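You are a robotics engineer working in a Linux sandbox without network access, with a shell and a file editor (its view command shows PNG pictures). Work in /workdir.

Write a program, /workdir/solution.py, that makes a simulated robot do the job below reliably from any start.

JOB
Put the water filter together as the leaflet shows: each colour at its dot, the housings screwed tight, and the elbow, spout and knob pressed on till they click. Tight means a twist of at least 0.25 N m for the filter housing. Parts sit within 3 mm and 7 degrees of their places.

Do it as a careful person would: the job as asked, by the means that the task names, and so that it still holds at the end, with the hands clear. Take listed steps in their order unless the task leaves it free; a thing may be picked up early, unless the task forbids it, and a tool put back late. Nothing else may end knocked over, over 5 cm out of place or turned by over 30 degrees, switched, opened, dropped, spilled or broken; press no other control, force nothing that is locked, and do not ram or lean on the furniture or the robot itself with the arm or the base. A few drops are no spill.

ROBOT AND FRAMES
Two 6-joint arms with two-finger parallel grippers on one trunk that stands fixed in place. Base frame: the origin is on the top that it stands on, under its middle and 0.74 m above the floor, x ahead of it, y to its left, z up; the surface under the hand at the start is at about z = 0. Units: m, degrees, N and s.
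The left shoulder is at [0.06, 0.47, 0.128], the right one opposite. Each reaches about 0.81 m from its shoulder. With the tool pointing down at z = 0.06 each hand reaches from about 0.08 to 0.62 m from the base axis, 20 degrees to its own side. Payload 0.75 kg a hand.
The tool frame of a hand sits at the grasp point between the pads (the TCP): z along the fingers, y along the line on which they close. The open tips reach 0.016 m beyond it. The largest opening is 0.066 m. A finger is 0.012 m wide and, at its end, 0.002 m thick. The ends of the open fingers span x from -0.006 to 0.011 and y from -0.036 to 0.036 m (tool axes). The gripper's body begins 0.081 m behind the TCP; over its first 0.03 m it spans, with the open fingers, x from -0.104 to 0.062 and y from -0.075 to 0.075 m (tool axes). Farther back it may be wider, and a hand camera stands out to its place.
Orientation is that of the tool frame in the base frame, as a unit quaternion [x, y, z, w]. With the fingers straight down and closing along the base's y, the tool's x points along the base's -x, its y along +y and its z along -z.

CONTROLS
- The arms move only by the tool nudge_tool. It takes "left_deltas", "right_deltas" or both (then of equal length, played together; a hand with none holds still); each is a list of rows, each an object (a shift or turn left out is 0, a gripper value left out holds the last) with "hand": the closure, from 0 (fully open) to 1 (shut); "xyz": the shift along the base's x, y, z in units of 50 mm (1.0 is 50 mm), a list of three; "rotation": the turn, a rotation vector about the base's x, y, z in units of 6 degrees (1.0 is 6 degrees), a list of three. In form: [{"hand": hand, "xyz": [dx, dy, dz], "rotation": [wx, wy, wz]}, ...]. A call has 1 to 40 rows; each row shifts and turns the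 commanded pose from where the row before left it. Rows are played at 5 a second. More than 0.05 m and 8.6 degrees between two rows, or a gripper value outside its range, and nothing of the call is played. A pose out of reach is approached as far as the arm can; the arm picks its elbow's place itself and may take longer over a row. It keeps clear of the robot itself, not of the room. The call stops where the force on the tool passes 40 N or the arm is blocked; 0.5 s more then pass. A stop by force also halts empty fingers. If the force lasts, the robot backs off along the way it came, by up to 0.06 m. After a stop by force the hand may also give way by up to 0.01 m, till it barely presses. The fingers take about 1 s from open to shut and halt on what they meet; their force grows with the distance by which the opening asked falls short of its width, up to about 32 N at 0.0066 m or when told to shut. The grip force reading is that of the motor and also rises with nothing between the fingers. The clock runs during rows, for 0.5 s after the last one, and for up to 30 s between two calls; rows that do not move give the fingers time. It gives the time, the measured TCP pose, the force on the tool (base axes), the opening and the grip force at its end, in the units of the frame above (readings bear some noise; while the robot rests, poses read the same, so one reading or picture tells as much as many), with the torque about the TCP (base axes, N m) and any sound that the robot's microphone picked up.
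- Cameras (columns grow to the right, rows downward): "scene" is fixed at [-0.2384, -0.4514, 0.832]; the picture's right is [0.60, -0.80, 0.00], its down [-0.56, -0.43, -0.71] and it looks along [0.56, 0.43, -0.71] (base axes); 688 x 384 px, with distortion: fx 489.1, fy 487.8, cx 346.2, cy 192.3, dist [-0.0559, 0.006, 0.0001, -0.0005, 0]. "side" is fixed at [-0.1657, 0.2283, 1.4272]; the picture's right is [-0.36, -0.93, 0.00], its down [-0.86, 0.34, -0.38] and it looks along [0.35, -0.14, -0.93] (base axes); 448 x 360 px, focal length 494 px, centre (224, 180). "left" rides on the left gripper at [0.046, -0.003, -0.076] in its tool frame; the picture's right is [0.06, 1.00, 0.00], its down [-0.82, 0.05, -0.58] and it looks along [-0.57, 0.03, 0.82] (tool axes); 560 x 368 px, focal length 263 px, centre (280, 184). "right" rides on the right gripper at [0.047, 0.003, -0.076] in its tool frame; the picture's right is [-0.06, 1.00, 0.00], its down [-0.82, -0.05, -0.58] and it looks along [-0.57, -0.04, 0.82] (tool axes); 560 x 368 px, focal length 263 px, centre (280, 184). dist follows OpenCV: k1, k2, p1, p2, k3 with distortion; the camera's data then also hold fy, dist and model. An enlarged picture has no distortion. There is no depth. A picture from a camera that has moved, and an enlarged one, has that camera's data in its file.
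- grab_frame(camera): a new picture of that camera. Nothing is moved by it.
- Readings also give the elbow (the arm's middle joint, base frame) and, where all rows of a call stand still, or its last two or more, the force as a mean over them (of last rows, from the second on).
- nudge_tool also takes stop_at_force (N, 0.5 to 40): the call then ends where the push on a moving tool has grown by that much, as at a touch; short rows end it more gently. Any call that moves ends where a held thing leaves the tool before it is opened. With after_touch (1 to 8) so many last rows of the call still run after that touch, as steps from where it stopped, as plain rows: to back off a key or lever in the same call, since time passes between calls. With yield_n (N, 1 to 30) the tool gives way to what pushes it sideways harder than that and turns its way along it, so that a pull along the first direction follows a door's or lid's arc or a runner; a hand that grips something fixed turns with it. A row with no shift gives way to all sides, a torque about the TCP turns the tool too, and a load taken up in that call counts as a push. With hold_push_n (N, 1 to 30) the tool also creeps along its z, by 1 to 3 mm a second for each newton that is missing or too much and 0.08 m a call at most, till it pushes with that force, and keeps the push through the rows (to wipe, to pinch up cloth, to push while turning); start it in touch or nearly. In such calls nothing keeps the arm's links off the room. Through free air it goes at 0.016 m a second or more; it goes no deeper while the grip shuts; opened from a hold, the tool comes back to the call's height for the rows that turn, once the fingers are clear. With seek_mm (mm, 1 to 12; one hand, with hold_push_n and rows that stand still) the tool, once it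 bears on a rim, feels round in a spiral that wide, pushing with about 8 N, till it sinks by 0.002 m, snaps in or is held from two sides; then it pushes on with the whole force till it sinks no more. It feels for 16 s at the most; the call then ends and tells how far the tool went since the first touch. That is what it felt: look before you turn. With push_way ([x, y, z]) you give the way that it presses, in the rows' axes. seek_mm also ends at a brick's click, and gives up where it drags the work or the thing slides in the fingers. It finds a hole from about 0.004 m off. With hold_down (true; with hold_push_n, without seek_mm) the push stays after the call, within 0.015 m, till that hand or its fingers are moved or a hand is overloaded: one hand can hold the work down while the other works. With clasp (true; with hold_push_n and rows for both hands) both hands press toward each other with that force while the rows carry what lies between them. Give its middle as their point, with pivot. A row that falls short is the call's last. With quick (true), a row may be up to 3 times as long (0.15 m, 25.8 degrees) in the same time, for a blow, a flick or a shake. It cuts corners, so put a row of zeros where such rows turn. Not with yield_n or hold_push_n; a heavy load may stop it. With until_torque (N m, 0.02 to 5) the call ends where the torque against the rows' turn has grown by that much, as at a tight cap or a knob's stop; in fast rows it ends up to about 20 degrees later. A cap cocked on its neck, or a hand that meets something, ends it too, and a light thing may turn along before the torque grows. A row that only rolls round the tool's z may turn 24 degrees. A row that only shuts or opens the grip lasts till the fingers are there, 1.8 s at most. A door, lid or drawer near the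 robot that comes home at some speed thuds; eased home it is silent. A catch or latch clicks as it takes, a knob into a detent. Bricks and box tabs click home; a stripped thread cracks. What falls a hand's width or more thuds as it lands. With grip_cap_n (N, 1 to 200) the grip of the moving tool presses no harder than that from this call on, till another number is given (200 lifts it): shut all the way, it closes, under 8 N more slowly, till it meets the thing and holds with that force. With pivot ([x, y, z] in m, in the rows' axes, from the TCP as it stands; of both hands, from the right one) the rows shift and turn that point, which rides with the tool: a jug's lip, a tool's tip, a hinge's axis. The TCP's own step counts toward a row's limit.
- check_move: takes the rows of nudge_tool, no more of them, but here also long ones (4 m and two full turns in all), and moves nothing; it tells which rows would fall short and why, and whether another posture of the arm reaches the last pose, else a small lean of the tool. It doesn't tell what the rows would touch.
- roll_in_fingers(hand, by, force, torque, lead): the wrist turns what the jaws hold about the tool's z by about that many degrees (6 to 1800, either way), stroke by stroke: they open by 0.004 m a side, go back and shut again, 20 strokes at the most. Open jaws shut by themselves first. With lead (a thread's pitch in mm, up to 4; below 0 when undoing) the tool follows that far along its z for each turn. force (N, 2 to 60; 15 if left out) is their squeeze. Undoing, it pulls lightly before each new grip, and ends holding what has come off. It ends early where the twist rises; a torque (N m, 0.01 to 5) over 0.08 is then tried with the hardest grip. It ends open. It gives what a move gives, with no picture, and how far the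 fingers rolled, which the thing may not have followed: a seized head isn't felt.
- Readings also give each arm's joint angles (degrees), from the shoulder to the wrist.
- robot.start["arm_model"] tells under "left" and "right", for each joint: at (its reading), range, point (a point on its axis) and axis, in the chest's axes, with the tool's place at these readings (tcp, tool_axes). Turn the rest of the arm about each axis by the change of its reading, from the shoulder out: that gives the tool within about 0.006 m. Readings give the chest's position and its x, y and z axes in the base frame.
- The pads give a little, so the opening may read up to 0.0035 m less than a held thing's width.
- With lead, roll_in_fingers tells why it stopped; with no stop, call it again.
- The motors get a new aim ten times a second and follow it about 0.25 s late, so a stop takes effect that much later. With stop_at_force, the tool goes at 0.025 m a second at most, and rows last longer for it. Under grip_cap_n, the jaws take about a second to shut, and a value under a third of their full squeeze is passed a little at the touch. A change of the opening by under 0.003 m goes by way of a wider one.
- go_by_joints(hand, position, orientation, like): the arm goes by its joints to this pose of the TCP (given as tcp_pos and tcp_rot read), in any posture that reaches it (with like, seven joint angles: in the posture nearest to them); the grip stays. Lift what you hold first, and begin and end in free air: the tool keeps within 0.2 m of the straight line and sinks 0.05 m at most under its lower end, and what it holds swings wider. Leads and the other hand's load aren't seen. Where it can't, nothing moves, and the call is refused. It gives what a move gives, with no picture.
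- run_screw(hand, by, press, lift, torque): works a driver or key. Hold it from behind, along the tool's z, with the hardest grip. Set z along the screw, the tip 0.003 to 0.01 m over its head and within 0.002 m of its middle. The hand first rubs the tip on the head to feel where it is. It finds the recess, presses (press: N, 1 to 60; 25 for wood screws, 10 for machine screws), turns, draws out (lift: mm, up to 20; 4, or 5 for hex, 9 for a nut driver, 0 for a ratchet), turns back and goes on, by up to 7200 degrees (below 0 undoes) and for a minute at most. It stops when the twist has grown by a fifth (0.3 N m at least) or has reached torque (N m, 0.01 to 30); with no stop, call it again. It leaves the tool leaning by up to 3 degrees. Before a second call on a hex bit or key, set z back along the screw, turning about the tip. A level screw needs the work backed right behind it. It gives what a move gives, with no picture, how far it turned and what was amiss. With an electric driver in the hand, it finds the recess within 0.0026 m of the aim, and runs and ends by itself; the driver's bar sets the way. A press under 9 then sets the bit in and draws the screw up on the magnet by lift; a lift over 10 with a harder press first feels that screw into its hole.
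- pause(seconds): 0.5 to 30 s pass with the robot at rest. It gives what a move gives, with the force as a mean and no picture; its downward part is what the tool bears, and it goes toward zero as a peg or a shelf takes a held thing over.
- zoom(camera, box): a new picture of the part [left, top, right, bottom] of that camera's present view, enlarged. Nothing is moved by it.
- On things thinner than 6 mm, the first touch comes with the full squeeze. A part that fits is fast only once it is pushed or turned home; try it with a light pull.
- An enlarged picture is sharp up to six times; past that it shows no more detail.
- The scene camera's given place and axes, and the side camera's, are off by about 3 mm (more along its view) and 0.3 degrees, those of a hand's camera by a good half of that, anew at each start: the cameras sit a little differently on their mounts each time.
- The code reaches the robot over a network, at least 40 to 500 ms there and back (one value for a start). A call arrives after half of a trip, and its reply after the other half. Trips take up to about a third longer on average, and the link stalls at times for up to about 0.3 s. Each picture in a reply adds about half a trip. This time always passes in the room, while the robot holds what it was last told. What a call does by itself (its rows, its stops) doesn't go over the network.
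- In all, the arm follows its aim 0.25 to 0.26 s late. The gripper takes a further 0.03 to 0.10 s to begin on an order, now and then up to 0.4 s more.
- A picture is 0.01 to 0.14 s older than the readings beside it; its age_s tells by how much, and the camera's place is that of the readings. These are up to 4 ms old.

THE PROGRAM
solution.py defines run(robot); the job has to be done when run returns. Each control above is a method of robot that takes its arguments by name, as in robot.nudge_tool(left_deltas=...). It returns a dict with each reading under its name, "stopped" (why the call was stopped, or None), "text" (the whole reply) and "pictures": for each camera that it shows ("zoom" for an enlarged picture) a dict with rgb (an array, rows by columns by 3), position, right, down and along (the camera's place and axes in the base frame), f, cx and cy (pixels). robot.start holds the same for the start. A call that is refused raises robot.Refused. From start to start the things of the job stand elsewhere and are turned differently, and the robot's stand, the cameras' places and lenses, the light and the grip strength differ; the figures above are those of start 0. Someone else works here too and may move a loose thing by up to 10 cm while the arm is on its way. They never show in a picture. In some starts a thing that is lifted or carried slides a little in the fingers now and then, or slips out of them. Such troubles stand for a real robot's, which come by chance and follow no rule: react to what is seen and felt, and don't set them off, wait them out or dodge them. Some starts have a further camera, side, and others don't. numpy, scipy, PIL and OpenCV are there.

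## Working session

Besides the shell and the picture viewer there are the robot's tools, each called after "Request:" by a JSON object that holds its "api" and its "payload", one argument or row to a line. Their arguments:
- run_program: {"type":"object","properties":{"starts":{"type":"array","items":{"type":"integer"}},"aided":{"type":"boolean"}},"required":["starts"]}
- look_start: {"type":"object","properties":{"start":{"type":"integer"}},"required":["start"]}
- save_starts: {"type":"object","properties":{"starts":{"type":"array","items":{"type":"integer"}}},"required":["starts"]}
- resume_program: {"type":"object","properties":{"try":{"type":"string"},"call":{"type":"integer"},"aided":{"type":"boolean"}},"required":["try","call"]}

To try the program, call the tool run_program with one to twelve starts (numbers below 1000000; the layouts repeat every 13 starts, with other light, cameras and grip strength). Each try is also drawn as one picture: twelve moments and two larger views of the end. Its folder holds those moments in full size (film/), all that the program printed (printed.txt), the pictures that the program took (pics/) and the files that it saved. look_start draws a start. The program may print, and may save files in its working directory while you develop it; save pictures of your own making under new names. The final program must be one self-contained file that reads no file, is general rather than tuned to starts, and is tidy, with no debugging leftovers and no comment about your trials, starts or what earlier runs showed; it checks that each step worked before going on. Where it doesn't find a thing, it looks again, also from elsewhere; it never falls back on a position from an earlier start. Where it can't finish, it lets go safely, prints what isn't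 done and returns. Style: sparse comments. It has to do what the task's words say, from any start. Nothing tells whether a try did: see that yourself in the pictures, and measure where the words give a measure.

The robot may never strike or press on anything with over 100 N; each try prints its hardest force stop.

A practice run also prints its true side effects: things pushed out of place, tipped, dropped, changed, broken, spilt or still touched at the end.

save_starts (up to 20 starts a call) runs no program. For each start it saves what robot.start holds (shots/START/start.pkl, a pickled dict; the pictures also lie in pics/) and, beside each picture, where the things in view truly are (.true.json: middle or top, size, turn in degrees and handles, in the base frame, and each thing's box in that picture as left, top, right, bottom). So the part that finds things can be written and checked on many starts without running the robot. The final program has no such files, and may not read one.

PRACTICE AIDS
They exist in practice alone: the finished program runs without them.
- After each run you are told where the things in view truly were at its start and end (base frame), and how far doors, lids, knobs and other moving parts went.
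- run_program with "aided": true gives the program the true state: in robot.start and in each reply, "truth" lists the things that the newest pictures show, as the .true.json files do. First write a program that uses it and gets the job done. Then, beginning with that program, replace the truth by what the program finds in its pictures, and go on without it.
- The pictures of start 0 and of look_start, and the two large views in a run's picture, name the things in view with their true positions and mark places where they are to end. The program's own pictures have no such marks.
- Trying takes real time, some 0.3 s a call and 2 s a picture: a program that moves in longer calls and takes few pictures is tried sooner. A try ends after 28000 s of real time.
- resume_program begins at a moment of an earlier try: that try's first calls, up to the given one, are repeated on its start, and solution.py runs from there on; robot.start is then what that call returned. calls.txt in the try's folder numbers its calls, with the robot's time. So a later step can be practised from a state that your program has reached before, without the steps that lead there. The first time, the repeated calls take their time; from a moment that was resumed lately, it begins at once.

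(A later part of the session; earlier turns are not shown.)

```bash
cd /workdir; ls; ls dev dev/src; wc -l dev/src/*; ls runs | tail -20
```

```text
dev
pics
runs
shots
sol_steps.py
solution.py
start0
dev:
__pycache__
ba.py
build.sh
cal.pkl
cal1.py
cal2.py
cal3.py
devrun.py
dims.py
ds.py
e.py
ed.py
fing.py
fr.py
g.pkl
harness.py
kin0.py
lag.py
lib0.py
mont.py
ortho.py
release.py
replay.py
rr.py
sol.py
src
stiff.py
sumry.sh
t1.py
t10.py
t11.py
t12.py
t13.py
t2.py
t20.py
t21.py
t22.py
t23.py
t24.py
t25.py
t3.py
t4.py
t5.py
t6.py
t7.py
t8.py
t9.py
v0.py

dev/src:
a_geom.py
b_shapes.py
c_kin.py
d_view.py
e_arm.py
f_rig.py
g_find.py
g_parts.py
h_survey.py
i_plan.py
j_handle.py
k_job.py
   104 dev/src/a_geom.py
   206 dev/src/b_shapes.py
   135 dev/src/c_kin.py
   293 dev/src/d_view.py
   233 dev/src/e_arm.py
   159 dev/src/f_rig.py
    62 dev/src/g_find.py
   193 dev/src/g_parts.py
   147 dev/src/h_survey.py
   204 dev/src/i_plan.py
   201 dev/src/j_handle.py
   269 dev/src/k_job.py
  2206 total
032_start2
033_start1
034_start1
035_start1
036_start1
036_start10
036_start2
036_start7
037_start13
037_start14
037_start16
037_start17
037_start18
037_start19
037_start20
037_start21
037_start22
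037_start23
037_start24
037_start25
```

```bash
cd /workdir/dev; cat src/k_job.py
```

```text
# ---------------------------------------------------------------- the job

CARTRIDGES = {-85: 'sediment cartridge', 0: 'carbon cartridge', 85: 'mineral cartridge'}
PRESSED = ('elbow', 'spout', 'knob')
PITCH, THREAD = 2 * MM, 1090 * DEG
TIGHT, TIGHT_ENOUGH = 0.34, 0.27  # N m beyond the wrist's own friction


class Seat:
    """A part's place on the base (mm, degrees); it meets its guide at entry above that, and is free of all at rise."""

    def __init__(self, kind, x, y, z, entry, rise=0, yaw=0):
        self.kind, self.place = kind, pose(rot_z(yaw * DEG), np.array([x, y, z]) * MM)
        self.entry, self.rise = entry * MM, (max(entry, rise) + 9) * MM
        self.done, self.tries = False, 0
        self.part, self.lift, self.left = None, 0.0, THREAD  # a housing not yet tight, its height and the turn to go


def leaflet_steps():
    return [[Seat('seal', x, 31, 27, 12.5, 35) for x in CARTRIDGES],
            [Seat('washer', x, 31, 39.5, 22.5) for x in CARTRIDGES],
            [Seat(kind, x, 31, 45, 17) for x, kind in CARTRIDGES.items()],
            [Seat('cap', x, 31, 100, 7) for x in CARTRIDGES],
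            [Seat('housing', x, 31, 31, 81) for x in (0, -85, 85)],
            [Seat('flow limiter', -100, -42, 34, 8.5), Seat('check valve', 100, -42, 34, 8.5)],
            [Seat('elbow', -100, -42, 26.5, 15.7, 26, 180), Seat('spout', 100, -42, 26.5, 15.7, 26)],
            [Seat('knob', 0, -42, 27, 13)]]


class Job(Handling):
    def __init__(self, robot):
        super().__init__(robot)
        self.steps = leaflet_steps()
        self.seats = sum(self.steps, [])
        self.busy, self.upset = None, False

    def mark(self, seat, done):
        """Notes whether a seat is filled; what is in place counts as part of the base."""
        seat.done, seat.part = done, None
        self.placed, self.base.shape = [Thing(s.kind, s.place) for s in self.seats if s.done], BASE
        for part in self.placed:
            self.base.shape = self.base.shape.joined(part.shape, part.T)

    def sits(self, arm, seat, part):
        """Whether the part is seen on its seat; a housing may still stand high on its thread."""
        housing = part.kind == 'housing'
        off = self.misfit(arm, part, moved(seat.place, UP * seat.lift))
        if off is None or norm(off[:2]) > 2.5 * MM or norm(off[3:5]) > 5.5 * DEG:
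            return False
        if housing:
            seat.lift += off[2]
        return -2 * MM < seat.lift < 8 * MM if housing else norm(off[:3]) < 2.8 * MM

    def accept(self, seat, part):
        if part.kind == 'housing' and seat.part is None:
            seat.part = part
        else:
            self.parts.remove(part)
            self.mark(seat, True)
            self.note('DONE', seat.kind) #D
        self.busy = None

    def fill(self, seat):
        """Moves a part onto the seat, or to a spare spot from which that is easier."""
        loose = [t for t in self.parts if t.kind == seat.kind and all(s.part is not t for s in self.seats)]
        if not loose:
            raise Trouble(f'no {seat.kind} is to be seen')
        move, part = min([(plan(self, t, self.base.T @ seat.place, seat.rise), t) for t in loose], key=lambda m: m[0].cost)
        self.busy, arm = part, move.arm
        if arm is None:
            raise Trouble(f'no grip on the {seat.kind} is within reach')
        self.note('PLAN', seat.kind, seat.place[:2, 3] * 1e3, arm.side, move.final, move.cost, angle_between(move.take[:3, 2], -UP) / DEG, angle_between(move.put[:3, 2], -UP) / DEG, part.centre * 1e3) #D
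        part.T = move.start.part.T
        end = move.put @ inv(move.take) @ part.T
        self.pick(arm, part, move.take)
        if not move.final:
            return self.set_down(arm, end)
        self.sounds = ''
        T = self.start_in(arm, seat, end)
        foot = apply(arm.grasp, (0, 0, 0))
        if part.kind == 'housing':
            self.enter(arm, T, 9 * MM)
            seat.lift, seat.left = 6 * MM, THREAD
        elif part.kind in PRESSED:
            self.press_on(arm, foot, T)
        elif part.kind != 'washer':
            left = arm.lower(foot, T[:3, 3] - UP * 1.5 * MM, 0.005, steer=False, patience=0.007)
            self.note('down', left * 1e3 - 1.5, arm.force) #D
        self.let_go(arm)
        if not self.sits(arm, seat, part) and 'snap' not in self.sounds:
            raise Trouble(f'the {part.kind} is not in its seat')
        self.accept(seat, part)

    def press_on(self, arm, foot, T):
        arm.lower(foot, T[:3, 3] + UP * 4 * MM, 0.004, steer=False, patience=0.004)
        for _ in range(9):
            if 'snap' in self.sounds:
                return
            arm.plumb(-UP * 3 * MM, foot)
            self.note('press', (apply(arm.T, foot) - T[:3, 3]) * 1e3, arm.force) #D
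        if 'snap' not in self.sounds:
            raise Trouble(f'the {arm.held.kind} does not click')

    def screw(self, seat):
        """Turns the housing stroke by stroke, and at the end by little, till it is tight."""
        self.busy = part = seat.part
        arm, grip, twists = plan_strokes(self, part)
        first, last = twists[0], twists[-1]
        self.note('strokes', arm.side, angle_between(grip[:3, 2], -UP) / DEG, (first - last) / DEG) #D

        def tool(twist):
            return pose(rot_z(twist), part.T[:3, 3]) @ grip

        def turn(start, stop, down=0.0, free=True):
            angles = np.linspace(start, stop, int(np.ceil(abs(stop - start) / (15.1 * DEG))) + 2)[1:]
            arm.sweep((moved(tool(a), -UP * down) for a in angles), free=free)

        self.park(self.other(arm))
        arm.grip(OPEN)
        at = middle = (first + last) / 2
        self.travel(arm, arm.nearly(backed(tool(at), 0.035)))
        self.sight_upright(arm, part)
        arm.line(tool(at), 0.008)
        idle, peak, slips, end = [0.09], 0.0, 0, min(seat.left, 0) - 450 * DEG
        while peak < TIGHT and slips < 3 and seat.left > end:
            turn(at, first)
            self.sight_upright(arm, part)
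            arm.lower(TIP, apply(tool(first), TIP) + UP * 3 * MM, 0.005)
            arm.trim(TIP, apply(tool(first), TIP) - UP * 3 * MM, 1.5 * MM)
            arm.grip(0)
            at, width, loads = first, arm.gap, [0.0, 0.0]
            down = tool(0)[2, 3] - arm.T[2, 3] + (4 if len(idle) == 1 else 2) * MM
            while at > last + DEG and peak < TIGHT:
                step = min(np.clip(seat.left - 45 * DEG, (5 if peak > 0.1 else 9) * DEG, 61 * DEG), at - last)
                turn(at, at - step, down, free=False)
                at, seat.left = at - step, seat.left - step
                self.note('  turn', seat.left / DEG, arm.twist, arm.force, (apply(arm.T, TIP) - apply(tool(at), TIP)) * 1e3, arm.gap * 1e3) #D
                loads.append(arm.twist - np.median(idle))
                idle += [arm.twist] * int(seat.left > 60 * DEG)
                peak = max(peak, loads[-1])
                if arm.gap < width - 0.8 * MM or 0.2 < loads[-3] > loads[-1] - 0.015:
                    slips += peak > 0.15
                    break
            arm.grip(OPEN)
        turn(at, middle)
        arm.line(backed(arm.T, 0.04), 0.01)
        seat.lift = max(0.0, seat.left / (360 * DEG) * PITCH)
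        self.note('screwed', peak, slips, seat.left / DEG) #D
        if not self.sits(arm, seat, part) or seat.lift > 2 * MM or peak < TIGHT_ENOUGH:
            raise Trouble('the housing is not tight')
        self.accept(seat, part)

    def sight_upright(self, arm, part):
        """Follows a housing, and the base under it, between the open fingers."""
        view, before = self.picture(arm.side), part.T
        top, middle = UP * 0.8 * part.shape.height, part.centre
        for reach in (0.005, 0.003):
            fit(part, [view], self.things(part), reach, [0.003, 0.003, 0.002, 0.03, 0.03, 0.01], before)
        self.note('upright', part.score, (part.T[:3, 3] - before[:3, 3]) * 1e3, part.axis, view=view, thing=part) #D
        if part.score < 0.85 * part.shape.close:
            raise Trouble(f'the {part.kind} is not where it was')
        part.T = pose(None, apply(part.T, top) - top)
        self.calibration.x[self.calibration.base][:2] += 0.7 * (part.centre - middle)[:2]
        self.calibration.loosen_base(norm((part.centre - middle)[:2]))
        self.base.T = self.calibration.base_pose()

    def free_hands(self):
        for arm in self.arms.values():
            if arm.holds():
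                self.put_aside(arm)
            elif arm.gap < OPEN - 0.003 or apply(arm.T, TIP)[2] < TALLEST:
                arm.held = None
                arm.sync()
                if arm.gap > 0.002:  # shut fingers may stand within a ring
                    arm.grip(max(arm.gap, opening(self.busy.shape)) if self.busy else OPEN)
                with contextlib.suppress(Trouble):
                    arm.line(backed(arm.T, 0.03), 0.01)
            self.lift_clear(arm)
            arm.grip(OPEN)

    def check_base(self):
        """Looks at each seat that a loose part may have left or fallen into."""
        self.locate_base()
        for column in {tuple(s.place[:2, 3]) for s in self.seats}:
            seats = [s for s in self.seats if tuple(s.place[:2, 3]) == column]
            filled = sum(s.done for s in seats)
            if filled < len(seats) and seats[filled].kind in self.missing() and seats[filled].kind not in PRESSED:
                if self.check_seat(seats[filled]):
                    continue
            for seat in seats[:filled][::-1]:
                if seat.kind in PRESSED or seat.kind == 'housing' or self.check_seat(seat):
                    break

    def check_seat(self, seat):
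        part, was_done, misses = Thing(seat.kind, self.base.T @ seat.place), seat.done, 0
        arm = self.nearest(part.centre)
        self.mark(seat, False)
        self.parts.append(part)
        for turn in (0, 70, -70, 120):
            with contextlib.suppress(Trouble):
                self.look(arm, part.centre, 0.24, turn=turn, below=16)
                seat.lift = 3 * MM * (seat.kind == 'housing')
                if self.sits(arm, seat, part):
                    seat.left = min(seat.left, seat.lift / PITCH * 360 * DEG - 100 * DEG)
                    self.accept(seat, part)
                    return True
                misses += 1
            if misses > was_done:
                break
        self.parts.remove(part)
        self.mark(seat, was_done and misses < 2)
        return seat.done

    def recover(self):
        """Frees the hands, checks the base and finds what has gone astray."""
        kept = any(arm.holds() for arm in self.arms.values())
        spot = self.base.centre if self.busy is None else self.busy.centre
        self.free_hands()
        if self.busy in self.parts and not kept:
            self.parts.remove(self.busy)
            self.lost.append(self.busy)
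            for seat in self.seats:
                seat.part = None if seat.part is self.busy else seat.part
        if (np.abs(apply(inv(self.base.T), spot)[:2]) < BASE.box[:2] + 0.06).all():
            with self.warily():
                self.check_base()
        self.search(spot)
        self.busy, self.upset = None, False

    def assemble(self):
        for _ in range(120):
            waiting = next((step for step in self.steps if not all(s.done for s in step)), None)
            if waiting is None:
                return
            seat = min((s for s in waiting if not s.done), key=lambda s: s.tries // 5)
            seat.tries += 1
            if seat.tries > 24:
                return
            try:
                if self.upset:
                    self.recover()
                elif seat.part:
                    self.screw(seat)
                else:
                    self.fill(seat)
            except Trouble as trouble:
                print(f'Trouble: {trouble}.')
                self.note('TROUBLE', trouble, *[np.r_[apply(a.T, TIP) * 1e3, a.gap * 1e3] for a in self.arms.values()]) #D
                self.upset = True
            self.robot.progress(self) #D

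    def withdraw(self):
        with contextlib.suppress(Trouble):
            self.free_hands()
        for arm in self.arms.values():
            with contextlib.suppress(Trouble):
                self.park(arm)


def run(robot):
    job = Job(robot)
    try:
        job.survey()
        job.assemble()
    except Trouble as trouble:
        print(f'Trouble: {trouble}.')
    job.withdraw()
    undone = [seat.kind for seat in job.seats if not seat.done]
    print('Not done: ' + ', '.join(undone) if undone else 'The filter is put together.')
```

```bash
cd /workdir/dev; cat src/j_handle.py
```

```text
# ---------------------------------------------------------------- handling parts

class Handling(Survey):
    def close_up(self, arm, part):
        """A picture from the hand and an enlargement of the part in it."""
        wide = self.picture(arm.side)
        return wide, self.enlarged(wide, part.centre, 0.008 + 1.1 * part.shape.reach)

    def sight_part(self, arm, part, reach):
        """Refines a loose part's pose from where the hand is."""
        wide, close = self.close_up(arm, part)
        before, others = part.T, self.things(part)
        edges = Edges(wide, part, others)
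        if reach > 0.005 and len(edges) > 12:
            spot = wide.project(part.centre)[0] + edges.best_shift(reach)[0]
            part.T = moved(part.T, wide.on_level(spot, part.centre[2]) - part.centre)
        tilt = 0.02 if part.axis[2] > 0.998 else 0.1
        spread, anchor = [0.008, 0.008, 0.002, tilt, tilt, 0.2], part.T
        fit(part, [wide], others, 0.005, spread, anchor)
        fit(part, [close], others, 0.002, spread, anchor)
        part.T = aligned(part.shape, part.T, before)
        self.note('sight', part.kind, part.score, (part.T[:3, 3] - before[:3, 3]) * 1e3, 'z', part.T[2, 3] * 1e3, 'tilt', angle_between(part.axis, UP) / DEG, view=close, thing=part) #D
        if part.score < part.shape.close * 0.7 ** self.doubts(part):
            part.T = before
            raise Trouble(f'the {part.kind} is not where it was')

    def sight_held(self, arm, view):
        """Measures how the part sits in the fingers, where it may have slid or swung."""
        part, tool = arm.held, self.calibration.tool(arm.side, view.q)
        anchor, others, tips = tool @ arm.grasp, self.things(part), apply(tool, TIP)
        axes = np.c_[unit(np.cross(tool[:3, 1], anchor[:3, 2])), tool[:3, 1], anchor[:3, 2]]

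        def settled(slide, swing):
            guess = moved(pose(rot(tool[:3, 1] * swing * DEG), tips) @ pose(None, -tips) @ anchor, -UP * slide)
            option = part.at(guess)
            for reach in (0.004, 0.0015):
                fit(option, [view], others, reach, [0.004, 0.001, 0.004, 1.5 * DEG, 8 * DEG, 8 * DEG], guess, axes)
            return option

        best = settled(0, 0)
        if best.score < max(0.45, 0.75 * part.score):
            slips = [settled(slide, swing) for slide in np.arange(0, 0.4 * part.shape.height, 0.005) for swing in (0, -15, 15, -32, 32)]
            best = max([best] + [t for t in slips if t.score > best.score + 0.1], key=lambda t: t.score)
        part.T, part.score, part.edges = best.T, best.score, best.edges
        self.note('held', part.kind, part.score, axes.T @ (part.centre - apply(anchor, part.shape.middle)) * 1e3, axes.T @ rot_vector(part.T[:3, :3] @ anchor[:3, :3].T) / DEG, view=view, thing=part) #D
        arm.grasp = inv(tool) @ part.T

    def local_base(self, view):
        """The base's pose as this one picture shows it, so that the arm's own errors cancel."""
        for spread, reach in ((0.7 * MM, 0.005), (0.01, 0.02)):
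            self.calibration.loosen_base(spread)
            if self.sight_base(view, reach):
                break
        else:
            self.note('nobase', view=view, thing=self.base) #D
            raise Trouble('the base is not where it was')
        base = self.base.at(self.base.T)
        fit(base, [view], self.things(self.base), 0.003, np.r_[[0.002] * 3, [0.2 * DEG] * 2, 0.4 * DEG])
        self.note('base', base.score, self.calibration.surprise, (base.T[:3, 3] - self.base.T[:3, 3]) * 1e3, self.calibration.x[44:47], view=view, thing=base) #D
        return base

    def base_view(self, arm, view):
        """The view, or if that shows too little of the base, one from farther back."""
        for _ in range(2):
            if len(Edges(view, self.base, self.things(self.base))) > 80:
                break
            self.travel(arm, arm.nearly(moved(arm.T, 0.055 * unit(arm.T[:3, 0] * [1, 1, 0]) + 0.015 * UP)))
            view = self.picture(arm.side)
            self.note('peek') #D
        return view

    def misfit(self, arm, part, place):
        """How far the part is from that place on the base, as a shift and a turn; None if it is not to be seen there."""
        part.T = self.base.T @ place
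        wide = self.base_view(arm, self.picture(arm.side))
        base = self.local_base(wide)
        close = self.enlarged(wide, part.centre, 0.008 + 1.1 * part.shape.reach)
        part.T = anchor = base.T @ place
        for reach in (0.004, 0.0015):
            fit(part, [close], [base] + self.things(part, self.base), reach, [0.001, 0.001, 0.005, 0.1, 0.1, 0.2], anchor)
        off = log_pose(inv(anchor) @ part.T)
        self.note('seated', part.kind, part.score, off[:3] * 1e3, off[3:] / DEG, view=close, thing=part) #D
        return off if part.score > 0.85 * part.shape.close else None

    def pick(self, arm, part, take):
        grip = inv(part.T) @ take
        self.park(self.other(arm))
        arm.grip(opening(part.shape))
        self.travel(arm, arm.nearly(backed(take, stand_off(part, take))))
        self.sight_part(arm, part, 0.015)
        near = max(stand_off(part, part.T @ grip) - 0.03, 0.012)
        arm.line(backed(part.T @ grip, near))
        self.sight_part(arm, part, 0.003)
        take = part.T @ grip
        self.tried.append(take)
        arm.line(moved(take, UP * 4 * MM), 0.008)
        arm.trim(TIP, apply(take, TIP), 1.2 * MM)
        miss = arm.lower(TIP, apply(take, TIP) - UP * MM * (part.shape.height < 0.007), 0.004, steer=False)
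        if miss > 4 * MM:
            raise Trouble(f'the fingers do not get down to the {part.kind}')
        before = (arm.T[:3, 3] - take[:3, 3]) * 1e3 #D
        arm.grip(0)
        self.note('grip', miss * 1e3, before, (arm.T[:3, 3] - take[:3, 3]) * 1e3, 'gap', arm.gap * 1e3, self.robot.last[arm.side + '_grip_force']) #D
        arm.grasp = inv(arm.T) @ part.T
        arm.grasp[1, 3] -= apply(arm.grasp, (0, 0, inv(arm.grasp)[2, 3]))[1]
        arm.held = part
        if arm.holds():
            arm.line(moved(arm.T, UP * max(0.02, self.depth(part) + 0.008)), 0.008)
        if not arm.holds():
            raise Trouble(f'the {part.kind} is not in the fingers')
        self.tried.pop()

    def depth(self, part):
        """How far the part must rise to be off whatever pin of the base it sits on."""
        low = apply(part.T, part.shape.hull)[:, 2].min()
        cones = self.base.shape.cones
        under = norm(apply(self.base.T, cones[:, :3])[:, :2] - part.T[:2, 3], axis=1) < part.shape.radius
        return cones[under, 3].max(initial=0) + self.base.T[2, 3] - low

    def carrying(self, arm, T):
        """The tool's pose that has the held part at T."""
        return aligned(arm.held.shape, T, arm.T @ arm.grasp) @ inv(arm.grasp)

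    def bring(self, arm, T, rise):
        """Carries the held part to above T, and measures how it sits in the fingers."""
        self.travel(arm, arm.nearly(moved(T @ inv(arm.grasp), UP * (rise + arm.held.shape.slide))))
        wide, close = self.close_up(arm, arm.held)
        self.sight_held(arm, close)
        return wide

    def let_go(self, arm):
        part, arm.held = arm.held, None
        arm.grip(opening(part.shape))
        arm.line(backed(arm.T, stand_off(part, arm.T)), 0.01)

    def set_down(self, arm, T):
        part = arm.held
        self.bring(arm, T, LIFT)
        arm.line(self.carrying(arm, moved(T, UP * 6 * MM)), 0.006)
        arm.lower(apply(arm.grasp, (0, 0, 0)), T[:3, 3] - UP * MM, 0.004, steer=False, patience=0.005)
        part.T = aligned(part.shape, pose(T[:3, :3], np.r_[part.T[:2, 3], T[2, 3]]), part.T)
        self.let_go(arm)

    def put_aside(self, arm):
        """Stands the held part on a spare spot; if it sits too far askew for that, lays it there as it comes."""
        part = arm.held
        self.lift_clear(arm)
        places = part.centre, SHOULDER[arm.side]
        upright = [Site(self, part, pose(None, spot)).cost(arm, inv(arm.grasp), TWISTS) for spot in spare_spots(self, part, places, 7)]
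        _, put = min(upright, key=lambda option: option[0], default=(0, None))
        if put is not None:
            return self.set_down(arm, put @ arm.grasp)
        for spot, pitch in itertools.product(spare_spots(self, part, places, 7, lying=True), (0, 20, 40)):
            T = resting(part.kind, downward(heading(spot - SHOULDER[arm.side]), pitch * DEG) @ arm.grasp[:3, :3], spot, spot[2] + 0.004).T
            if Site(self, part, T).cost(arm, inv(arm.grasp), (0,))[1] is not None:
                return self.set_down(arm, T)
        raise Trouble(f'there is no room to put the {part.kind} down')

    def enter(self, arm, T, entry):
        """Lowers the held part till its foot is just past the entry of its seat T; True if it got there."""
        part, foot = arm.held, apply(arm.grasp, (0, 0, 0))
        goal = self.carrying(arm, moved(T, UP * (entry + 8 * MM)))
        shift = goal[:3, 3] - arm.T[:3, 3]
        if norm(shift[:2]) > 0.005 or abs(shift[2]) > 0.007 or norm(log_pose(inv(goal) @ arm.T)[3:]) > 2 * DEG:
            arm.line(goal, 0.006)
        gate = T[:3, 3] + UP * (entry + 4.5 * MM)
        arm.lower(foot, gate, 0.004)
        arm.trim(foot, gate)
        left = arm.lower(foot, T[:3, 3] + UP * (entry - 3.5 * MM), 0.004, patience=0.007)
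        self.note('enter', left * 1e3, (part.T[:3, 3] - T[:3, 3]) * 1e3, angle_between(part.axis, T[:3, 2]) / DEG, arm.force) #D
        return left < 2 * MM

    def start_in(self, arm, seat, end):
        """Brings the held part to its seat and starts it there; returns the seat's pose as the hand sees it."""
        part = arm.held
        wide, lean, aside = self.bring(arm, end, seat.rise), np.zeros(3), np.zeros(3)
        self.tried.append(end @ inv(arm.grasp))
        view = self.base_view(arm, wide)
        base = self.local_base(view)
        if view is not wide or norm((base.T @ seat.place - part.T)[:2, 3]) > 0.012:
            self.bring(arm, aligned(part.shape, base.T @ seat.place, part.T), seat.rise)
        for _ in range(4):
            T = moved(base.T @ seat.place, aside)
            entered = self.enter(arm, T, seat.entry)
            before = part.T
            self.sight_held(arm, self.close_up(arm, part)[1])
            tipping = (part.axis - before[:3, 2]) * [1, 1, 0]
            if entered and norm(tipping) < 7 * DEG and part.T[2, 3] - before[2, 3] < 2.5 * MM:
                self.tried.pop()
                return T
            lean, aside = lean + tipping, aside - 0.9 * MM * unit(tipping) * (norm(tipping) > 2.5 * DEG)
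            arm.line(moved(arm.T, UP * 0.014), 0.006)
            if norm(lean) > 12 * DEG:
                break
            wide, close = self.close_up(arm, part)
            self.sight_held(arm, close)
            if len(Edges(wide, self.base, self.things(self.base))) > 80:
                base = self.local_base(wide)
        raise Trouble(f'the {part.kind} does not go in')
```

```bash
cd /workdir/dev; cat src/h_survey.py src/i_plan.py
```

```text
TABLE_LOW, TABLE_HIGH = (0.02, -0.56), (0.66, 0.58)
WANTED = {'housing': 3, 'cap': 3, 'mineral cartridge': 1, 'washer': 3, 'flow limiter': 1, 'check valve': 1,
          'carbon cartridge': 1, 'seal': 3, 'knob': 1, 'sediment cartridge': 1, 'elbow': 1, 'spout': 1}


class Survey(Rig):
    def first_look(self):
        """Finds the board, the leaflet and the base with the fixed cameras; returns their enlarged pictures."""
        views = [self.picture(camera) for camera in self.fixed]
        self.board = find_board(views)
        self.leaflet = find_leaflet(views, self.board)
        for arm in self.arms.values():
            arm.sync()
            self.sight_fingers(arm, self.picture(arm.side))
            self.park(arm)
        views = [view for camera in self.fixed for view in self.tiles(camera, TABLE_LOW, TABLE_HIGH, 1100)]
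        self.base = find_base(views, self.things(), BASE)
        if self.base is None:
            raise Trouble('the base is not to be seen')
        self.calibration.free_base(self.base.T, 0.02)
        for camera in self.fixed:
            for view in self.tiles(camera, self.base.centre - 0.02, self.base.centre + 0.02, 1200)[:1]:
                views.append(view)
                self.sight_base(view, 0.015)
        return views

    def calibrate(self, arm):
        """Looks at the base from varied postures; returns the pictures."""
        views, sighted = [], 0
        near = self.base.centre + 0.04 * unit((SHOULDER[arm.side] - self.base.centre) * [1, 1, 0])
        for distance, turn, pitch, below in ((0.36, 0, 10, 20), (0.3, 60, 0, 16), (0.3, 130, -20, 16), (0.27, 0, -10, 14),
                                             (0.3, -70, 10, 16), (0.36, -25, 35, 20), (0.27, 25, 30, 16)):
            try:
                views.append(self.look(arm, near, distance, turn=turn * np.sign(SHOULDER[arm.side][1]), pitch=pitch, below=below))
            except Trouble:
                continue
            self.sight_fingers(arm, views[-1])
            sighted += self.sight_base(views[-1], 0.05 if sighted < 1 else 0.02 if sighted < 4 else 0.01)
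        if sighted < 4:
            raise Trouble(f'the {arm.side} hand camera does not find the base')
        return views

    def scan(self, arm, turn=0.0):
        """Pictures of the arm's half of the table."""
        views = []
        for x, y in ((0.47, 0.27), (0.5, 0.45), (0.3, 0.42), (0.18, 0.3), (0.15, 0.1), (0.3, 0.2)):
            try:
                views.append(self.look(arm, (x, y * np.sign(SHOULDER[arm.side][1]), 0), 0.34, turn=turn, pitch=0, below=17))
            except Trouble:
                continue
        return views

    def missing(self):
        there = [t.kind for t in self.parts + self.placed]
        return {kind: count - there.count(kind) for kind, count in WANTED.items() if count > there.count(kind)}

    def doubts(self, part):
        """How often a part at this very place has not borne a closer look."""
        return sum(t.kind == part.kind and norm(t.centre - part.centre) < 0.008 for t in self.lost)

    def gather(self, views, area=(TABLE_LOW, TABLE_HIGH), doubts=1):
        """Adds the missing parts that the views show."""
        for view in views:
            view.refresh()
        placed = [t.at(self.base.T @ t.T) for t in self.placed]
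        for kind, count in self.missing().items():
            lost = [t for t in self.lost if t.kind == kind]
            spare = any(self.doubts(t) > 1 for t in lost)
            found = find_parts(kind, count + spare, views, self.things(), placed, area, astray=bool(lost))
            found = sorted((t for t in found if self.doubts(t) <= doubts), key=lambda t: 0.15 * self.doubts(t) - t.score)[:count]
            self.parts += found
            for t in found: self.note('found', kind, t.score, t.centre * 1e3, angle_between(t.axis, UP) / DEG) #D
        for view in views:
            view.maps = {}

    def lift_clear(self, arm):
        tip = apply(arm.T, TIP)[2] - (arm.held.shape.reach if arm.held else 0)
        goal = arm.raised(arm.q, TALLEST + 0.03 - tip) if tip < TALLEST + 0.02 else None
        if goal is not None:
            self.travel(arm, goal)

    @contextlib.contextmanager
    def warily(self):
        """While parts are astray, the hands keep above the tallest."""
        for arm in self.arms.values():
            self.lift_clear(arm)
        self.floor = TALLEST
        try:
            yield
        finally:
            self.floor = 0

    def nearest(self, spot):
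        """The arm that is nearer to the spot; the other one makes way."""
        arm = min(self.arms.values(), key=lambda a: norm(SHOULDER[a.side] - spot))
        self.park(self.other(arm))
        return arm

    def locate_base(self):
        arm = self.nearest(self.base.centre)
        view = self.look(arm, self.base.centre, 0.34, below=17)
        self.calibration.loosen_base(0.01)
        if not self.sight_base(view, 0.02):
            self.park(arm)
            views = [view] + [view for camera in self.fixed for view in self.tiles(camera, TABLE_LOW, TABLE_HIGH, 1100)]
            found = find_base(views, self.things(self.base), self.base.shape)
            if found is None:
                raise Trouble('the base is not to be seen')
            self.calibration.free_base(found.T, 0.01)
            self.base.T = found.T

    def search(self, spot=None):
        """Looks for the missing parts: first about the spot, then over the whole table."""
        if spot is not None and self.missing():
            spot, views = np.r_[spot[:2], 0.03], []
            with self.warily():
                arm = self.nearest(spot)
                for turn, pitch in ((-60, 0), (60, 0), (0, 20)):
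                    with contextlib.suppress(Trouble):
                        views.append(self.look(arm, spot, 0.3, turn=turn, pitch=pitch, below=16))
                self.park(arm)
            views += [view for camera in self.fixed for view in self.tiles(camera, spot - 0.1, spot + 0.1, 1100)]
            self.gather(views, (np.maximum(spot[:2] - 0.16, TABLE_LOW), np.minimum(spot[:2] + 0.16, TABLE_HIGH)))
        for turn, waist in ((30, 0), (-40, -20)):
            if self.missing():
                views = []
                with self.warily():
                    for arm in self.arms.values():
                        self.park(self.other(arm))
                        views += self.scan(arm, turn)
                    for arm in self.arms.values():
                        self.park(arm, waist)
                self.gather(views + [view for camera in self.fixed for view in self.tiles(camera, TABLE_LOW, TABLE_HIGH, 1100)], doubts=9)

    def survey(self):
        views = self.first_look()
        for arm in self.arms.values():
            views += self.calibrate(arm) + self.scan(arm)
            self.park(arm)
        for view in views:
            view.refresh()
        fit(self.board, views, self.things(self.board), 0.008, LEVEL, doubt=0.002)
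        self.gather(views)
        self.floor = 0
        self.search()


# ---------------------------------------------------------------- choosing grips

# How far above its foot (mm) the fingers may take each part; the first is the best.
GRIP_HEIGHTS = {'seal': (0,), 'washer': (0,), 'cap': (6,), 'housing': (68, 78, 52), 'flow limiter': (13.5,), 'check valve': (13.5,),
                'elbow': (18, 26), 'spout': (26, 18), 'knob': (11,), 'sediment cartridge': (42, 52),
                'carbon cartridge': (42, 52), 'mineral cartridge': (42, 52)}
PITCHES = np.array([0, 8, 15, 22, 29, 36, 44, 52, 60, 68, -10, -20, -30, -40]) * DEG
ACROSS = np.array([90, 105, 75, 120, 60, 135, 45, 150, -90, -105, -75, -120, -60, -135]) * DEG
TWISTS = np.arange(0, 360, 15) * DEG
LIFT = 0.02


def gripping(shape, pitch, height):
    """The tool's pose in the frame of a part that it holds; flat rings are taken with the tips at their foot."""
    R, lean = downward(0, pitch), np.sin(pitch)
    if height == 0:
        return pose(R, UP * (4.7 - 4 * abs(lean)) * abs(lean) * MM - R @ (TIP + [4 * MM * lean, 0, 0]))
    return pose(R, UP * height * MM - R @ (TIP - UP * 3 * MM))


def aligned(shape, T, like):
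    """The pose T, a round part's being twisted about its axis to be nearest to like."""
    M = T[:3, :3].T @ like[:3, :3]
    return T if len(shape.tube) else T @ pose(rot_z(np.arctan2(M[1, 0] - M[0, 1], M[0, 0] + M[1, 1])))


def opening(shape):
    return min(2 * shape.radius + 0.014, OPEN)


def backed(T, distance):
    return moved(T, -distance * T[:3, 2])


def stand_off(part, tool):
    """How far back from a grip the fingers are clear of the part, and the camera sees it well."""
    points = apply(inv(tool) @ part.T, part.shape.hull)
    return max(TIP[2] - points[np.abs(points[:, 0]) < 0.03, 2].min() + 0.016, 0.04)


class Site:
    """A pose at which a part is taken or put down; it comes to or leaves it straight down or up, by rise."""

    def __init__(self, rig, part, T, rise=LIFT, turnable=True):
        self.part, self.rise, self.turnable, self.costs = Thing(part.kind, T), rise + part.shape.slide, turnable, {}
        self.tried = [tool for tool in rig.tried if norm(tool[:3, 3] - self.part.centre) < 0.06]
        self.obstacles = Obstacles(rig.board, rig.things(rig.board, part))

    def cost(self, arm, grip, twists):
        """The cost of the best way for the hand to be here with that grip, and the tool's pose for it."""
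        key = arm.side, grip.tobytes(), tuple(twists)
        if key not in self.costs:
            options, best = [], (np.inf, None)
            for twist in twists:
                T = self.part.T @ pose(rot_z(twist)) @ grip
                q = arm.solve(T, exact=False) if T[2, 2] < -0.3 else None
                if q is not None:
                    near = np.minimum(q - JOINT_LOW, JOINT_HIGH - q)
                    skew = abs(T[2, 1]) if self.part.axis[2] < 0.99 else 0
                    failed = sum(norm(T[:3, :3] - tool[:3, :3]) < 0.5 for tool in self.tried)
                    options.append((0.6 * np.exp(-near / (8 * DEG)).sum() + 0.04 * (q[3] ** 2 + q[5] ** 2) + 8 * skew ** 2 + failed, T))
            for cost, T in sorted(options, key=lambda o: o[0]):
                if cost >= best[0]:
                    break
                best = min(best, (cost + self.crowding(arm, T), T), key=lambda o: o[0])
            self.costs[key] = best
        return self.costs[key]

    def crowding(self, arm, T):
        back, worst = stand_off(self.part, T), 0
        poses = [moved(T, UP * 3 * MM), backed(T, back), moved(T, UP * self.rise), backed(T, back / 2), backed(T, back / 5)]
        path = [arm.solve(p, exact=False) for p in poses]
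        if any(q is None or np.abs(q - path[0]).max() > 60 * DEG for q in path):
            return np.inf
        for i, q in enumerate(path):
            balls = arm.balls(q, opening(self.part.shape))
            room = self.obstacles.clearance(balls)
            fingers, body = room[-len(FINGER_BALLS):], room[:-len(FINGER_BALLS)].min()
            if i == 0:
                lifted = self.obstacles.clearance(balls[-len(FINGER_BALLS):] + [0, 0, 4 * MM, 0])
                fingers = np.where(lifted - fingers > 3.9 * MM, fingers + 4 * MM * (fingers > 2.3 * MM), fingers)
            if fingers.min() < 1.5 * MM or body < 3 * MM or arm.folded(balls) < 0.005:
                return np.inf
            worst = max(worst, 2 * np.exp(-fingers.min() / (2 * MM)) + 2 * np.exp(-body / (6 * MM)))
        if norm(T[:2, 3] - SHOULDER[arm.side][:2]) < 0.26:
            worst += 8 * np.exp(-arm.cramped(path[0], opening(self.part.shape)) / (4 * MM))
        return worst


def grips_for(part, across=False):
    """Grips, from its top or across it, as (cost, the tool's pose in the part's frame, the twists that are left free)."""
    shape, grips = part.shape, []
    heights, pitches = ((shape.height / 2 / MM,), ACROSS) if across else (GRIP_HEIGHTS[part.kind], PITCHES)
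    for (i, height), pitch in itertools.product(enumerate(heights), pitches):
        cost = 0.15 * i + ((abs(pitch) - across * np.pi / 2) / (35 * DEG)) ** 2 * (1 if pitch > 0 else 1.5)
        grip = gripping(shape, pitch, height)
        hand = np.vstack([HAND_BALLS, finger_balls(2 * shape.radius + 0.004)])
        for twist in TWISTS if len(shape.tube) else (0,):
            T = pose(rot_z(twist)) @ grip
            balls = placed(T, hand)
            tube = (norm(balls[:, None, :3] - shape.tube[:, :3], axis=2) - balls[:, 3:] - shape.tube[:, 3]).min(initial=1)
            beside, beyond = norm(balls[:, :2], axis=1) - shape.radius, np.abs(balls[:, 2] - shape.height / 2) - shape.height / 2
            if tube > 4 * MM and (np.maximum(beside, beyond) - balls[:, 3]).min() > 0:
                grips.append((cost + np.exp(-tube / (4 * MM)), T, (0,) if len(shape.tube) else TWISTS))
    return grips


class Move:
    """One grip that carries a part from a site to another."""

    def __init__(self, cost=np.inf, arm=None, start=None, take=None, end=None, put=None):
        self.cost, self.arm, self.start, self.take, self.end, self.put = cost, arm, start, take, end, put


def best_move(arms, grips, starts, end, weight=1.0):
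    best = Move()
    for (cost, grip, twists), arm, start in itertools.product(sorted(grips, key=lambda g: g[0]), arms, starts):
        if weight * cost < best.cost:
            first, take = start.cost(arm, grip, twists)
            if weight * cost + first < best.cost:
                second, put = end.cost(arm, grip, TWISTS if end.turnable else twists)
                if weight * cost + first + second < best.cost:
                    best = Move(weight * cost + first + second, arm, start, take, end, put)
    return best


def plan_strokes(rig, part):
    """The arm, the grip and the run of its twists, clockwise, that turn the standing part best."""
    site, best = Site(rig, part, pose(None, part.T[:3, 3])), (0, None)
    for arm, pitch in itertools.product(rig.arms.values(), np.arange(0, 30, 4) * DEG):
        grip, runs = gripping(part.shape, pitch, 75), [[]]
        for twist in heading(part.centre - SHOULDER[arm.side]) + np.arange(90, -91, -15) * DEG:
            q = arm.solve(site.part.T @ pose(rot_z(twist)) @ grip, exact=False)
            if q is not None and q[2] > 40 * DEG and arm.clearance(q, site.obstacles, OPEN) > 0.008:
                runs[-1].append(twist)
            else:
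                runs.append([])
        run = max(runs, key=len)
        best = max(best, ((len(run) - 1) * np.exp(-pitch / (25 * DEG)), (arm, grip, run)), key=lambda option: option[0])
    if best[1] is None:
        raise Trouble(f'there is no room to turn the {part.kind}')
    return best[1]


def spare_spots(rig, part, places, count, lying=False):
    """Level spots with free room, within easy reach of the arms nearest to the places."""
    grid = np.mgrid[0.08:0.52:0.02, -0.42:0.43:0.02, 0:0:1j].reshape(3, -1).T
    size = part.shape.reach if lying else part.shape.radius
    levels = ground(rig.board, grid[:, None] + (size + 0.012) * circle(8))
    grid[:, 2] = levels[:, 0]
    grid = grid[np.ptp(levels, axis=1) == 0]
    room = free_room(grid, rig.things(part), rig.board) - size
    shoulders = [min(SHOULDER.values(), key=lambda s: norm(s - p)) for p in places]
    cost = sum(np.maximum(np.abs(norm((grid - s)[:, :2], axis=1) - 0.39) - 0.09, 0) for s in shoulders)
    cost += 1.5 * np.maximum(0.07 - room, 0) + 0.03 * norm(grid - places[0], axis=1)
    cost[room < 0.018] = np.inf
    spots = []
    while len(spots) < count and cost.min() < np.inf:
        spots.append(grid[cost.argmin()])
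        cost[norm(grid - spots[-1], axis=1) < 0.05] = np.inf
    return spots


def plan_laying(rig, part, starts):
    """A move that lays the part on its side in such a way that it can then be stood up."""
    arms, across, grips = list(rig.arms.values()), grips_for(part, across=True), grips_for(part)
    level = rot(unit(np.cross(UP, part.axis + (1e-3, 0, 0))) * (np.pi / 2 - angle_between(part.axis, UP))) @ part.T[:3, :3]
    best, total = Move(), np.inf
    for spot in spare_spots(rig, part, (part.centre,), 5, lying=True):
        standing = Site(rig, part, pose(None, spot))
        for yaw in TWISTS[::3] if total > 1.5 else ():
            lying = Site(rig, part, resting(part.kind, rot_z(yaw) @ level, spot, spot[2]).T, turnable=False)
            first = best_move(arms, across, starts, lying, 0.4)
            if first.cost < total:
                cost = first.cost + best_move(arms, grips, [lying], standing, 0.2).cost
                if cost < total:
                    best, total = first, cost
    return best, total + 6


def plan(rig, part, seat, rise):
    """The next move that brings the part toward its seat: straight there, or by way of a spare spot."""
    shape, arms, grips = part.shape, list(rig.arms.values()), grips_for(part)
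    poses = [part.T, flipped(shape, part.T)] if shape.two_ended else [part.T]
    starts = [Site(rig, part, T) for T in poses]
    end = Site(rig, part, seat, rise, turnable=False)
    care = 5 if part.kind == 'washer' else 2
    best = best_move(arms, grips, starts, end, care)
    total = best.cost
    if total > 1.6:
        for spot in spare_spots(rig, part, (part.centre, seat[:3, 3]), 7):
            middle = Site(rig, part, pose(None, spot))
            first = best_move(arms, grips, starts, middle, 0.2)
            if first.cost + 1 < total:
                turned = first.put @ inv(first.take) @ first.start.part.T
                cost = first.cost + 1 + best_move(arms, grips, [Site(rig, part, turned)], end, care).cost
                if cost < total:
                    best, total = first, cost
    if total > 7 and part.axis[2] < 0.8:
        best, total = min((best, total), plan_laying(rig, part, starts), key=lambda option: option[1])
    best.final, best.cost = best.end is end, total
    return best
```

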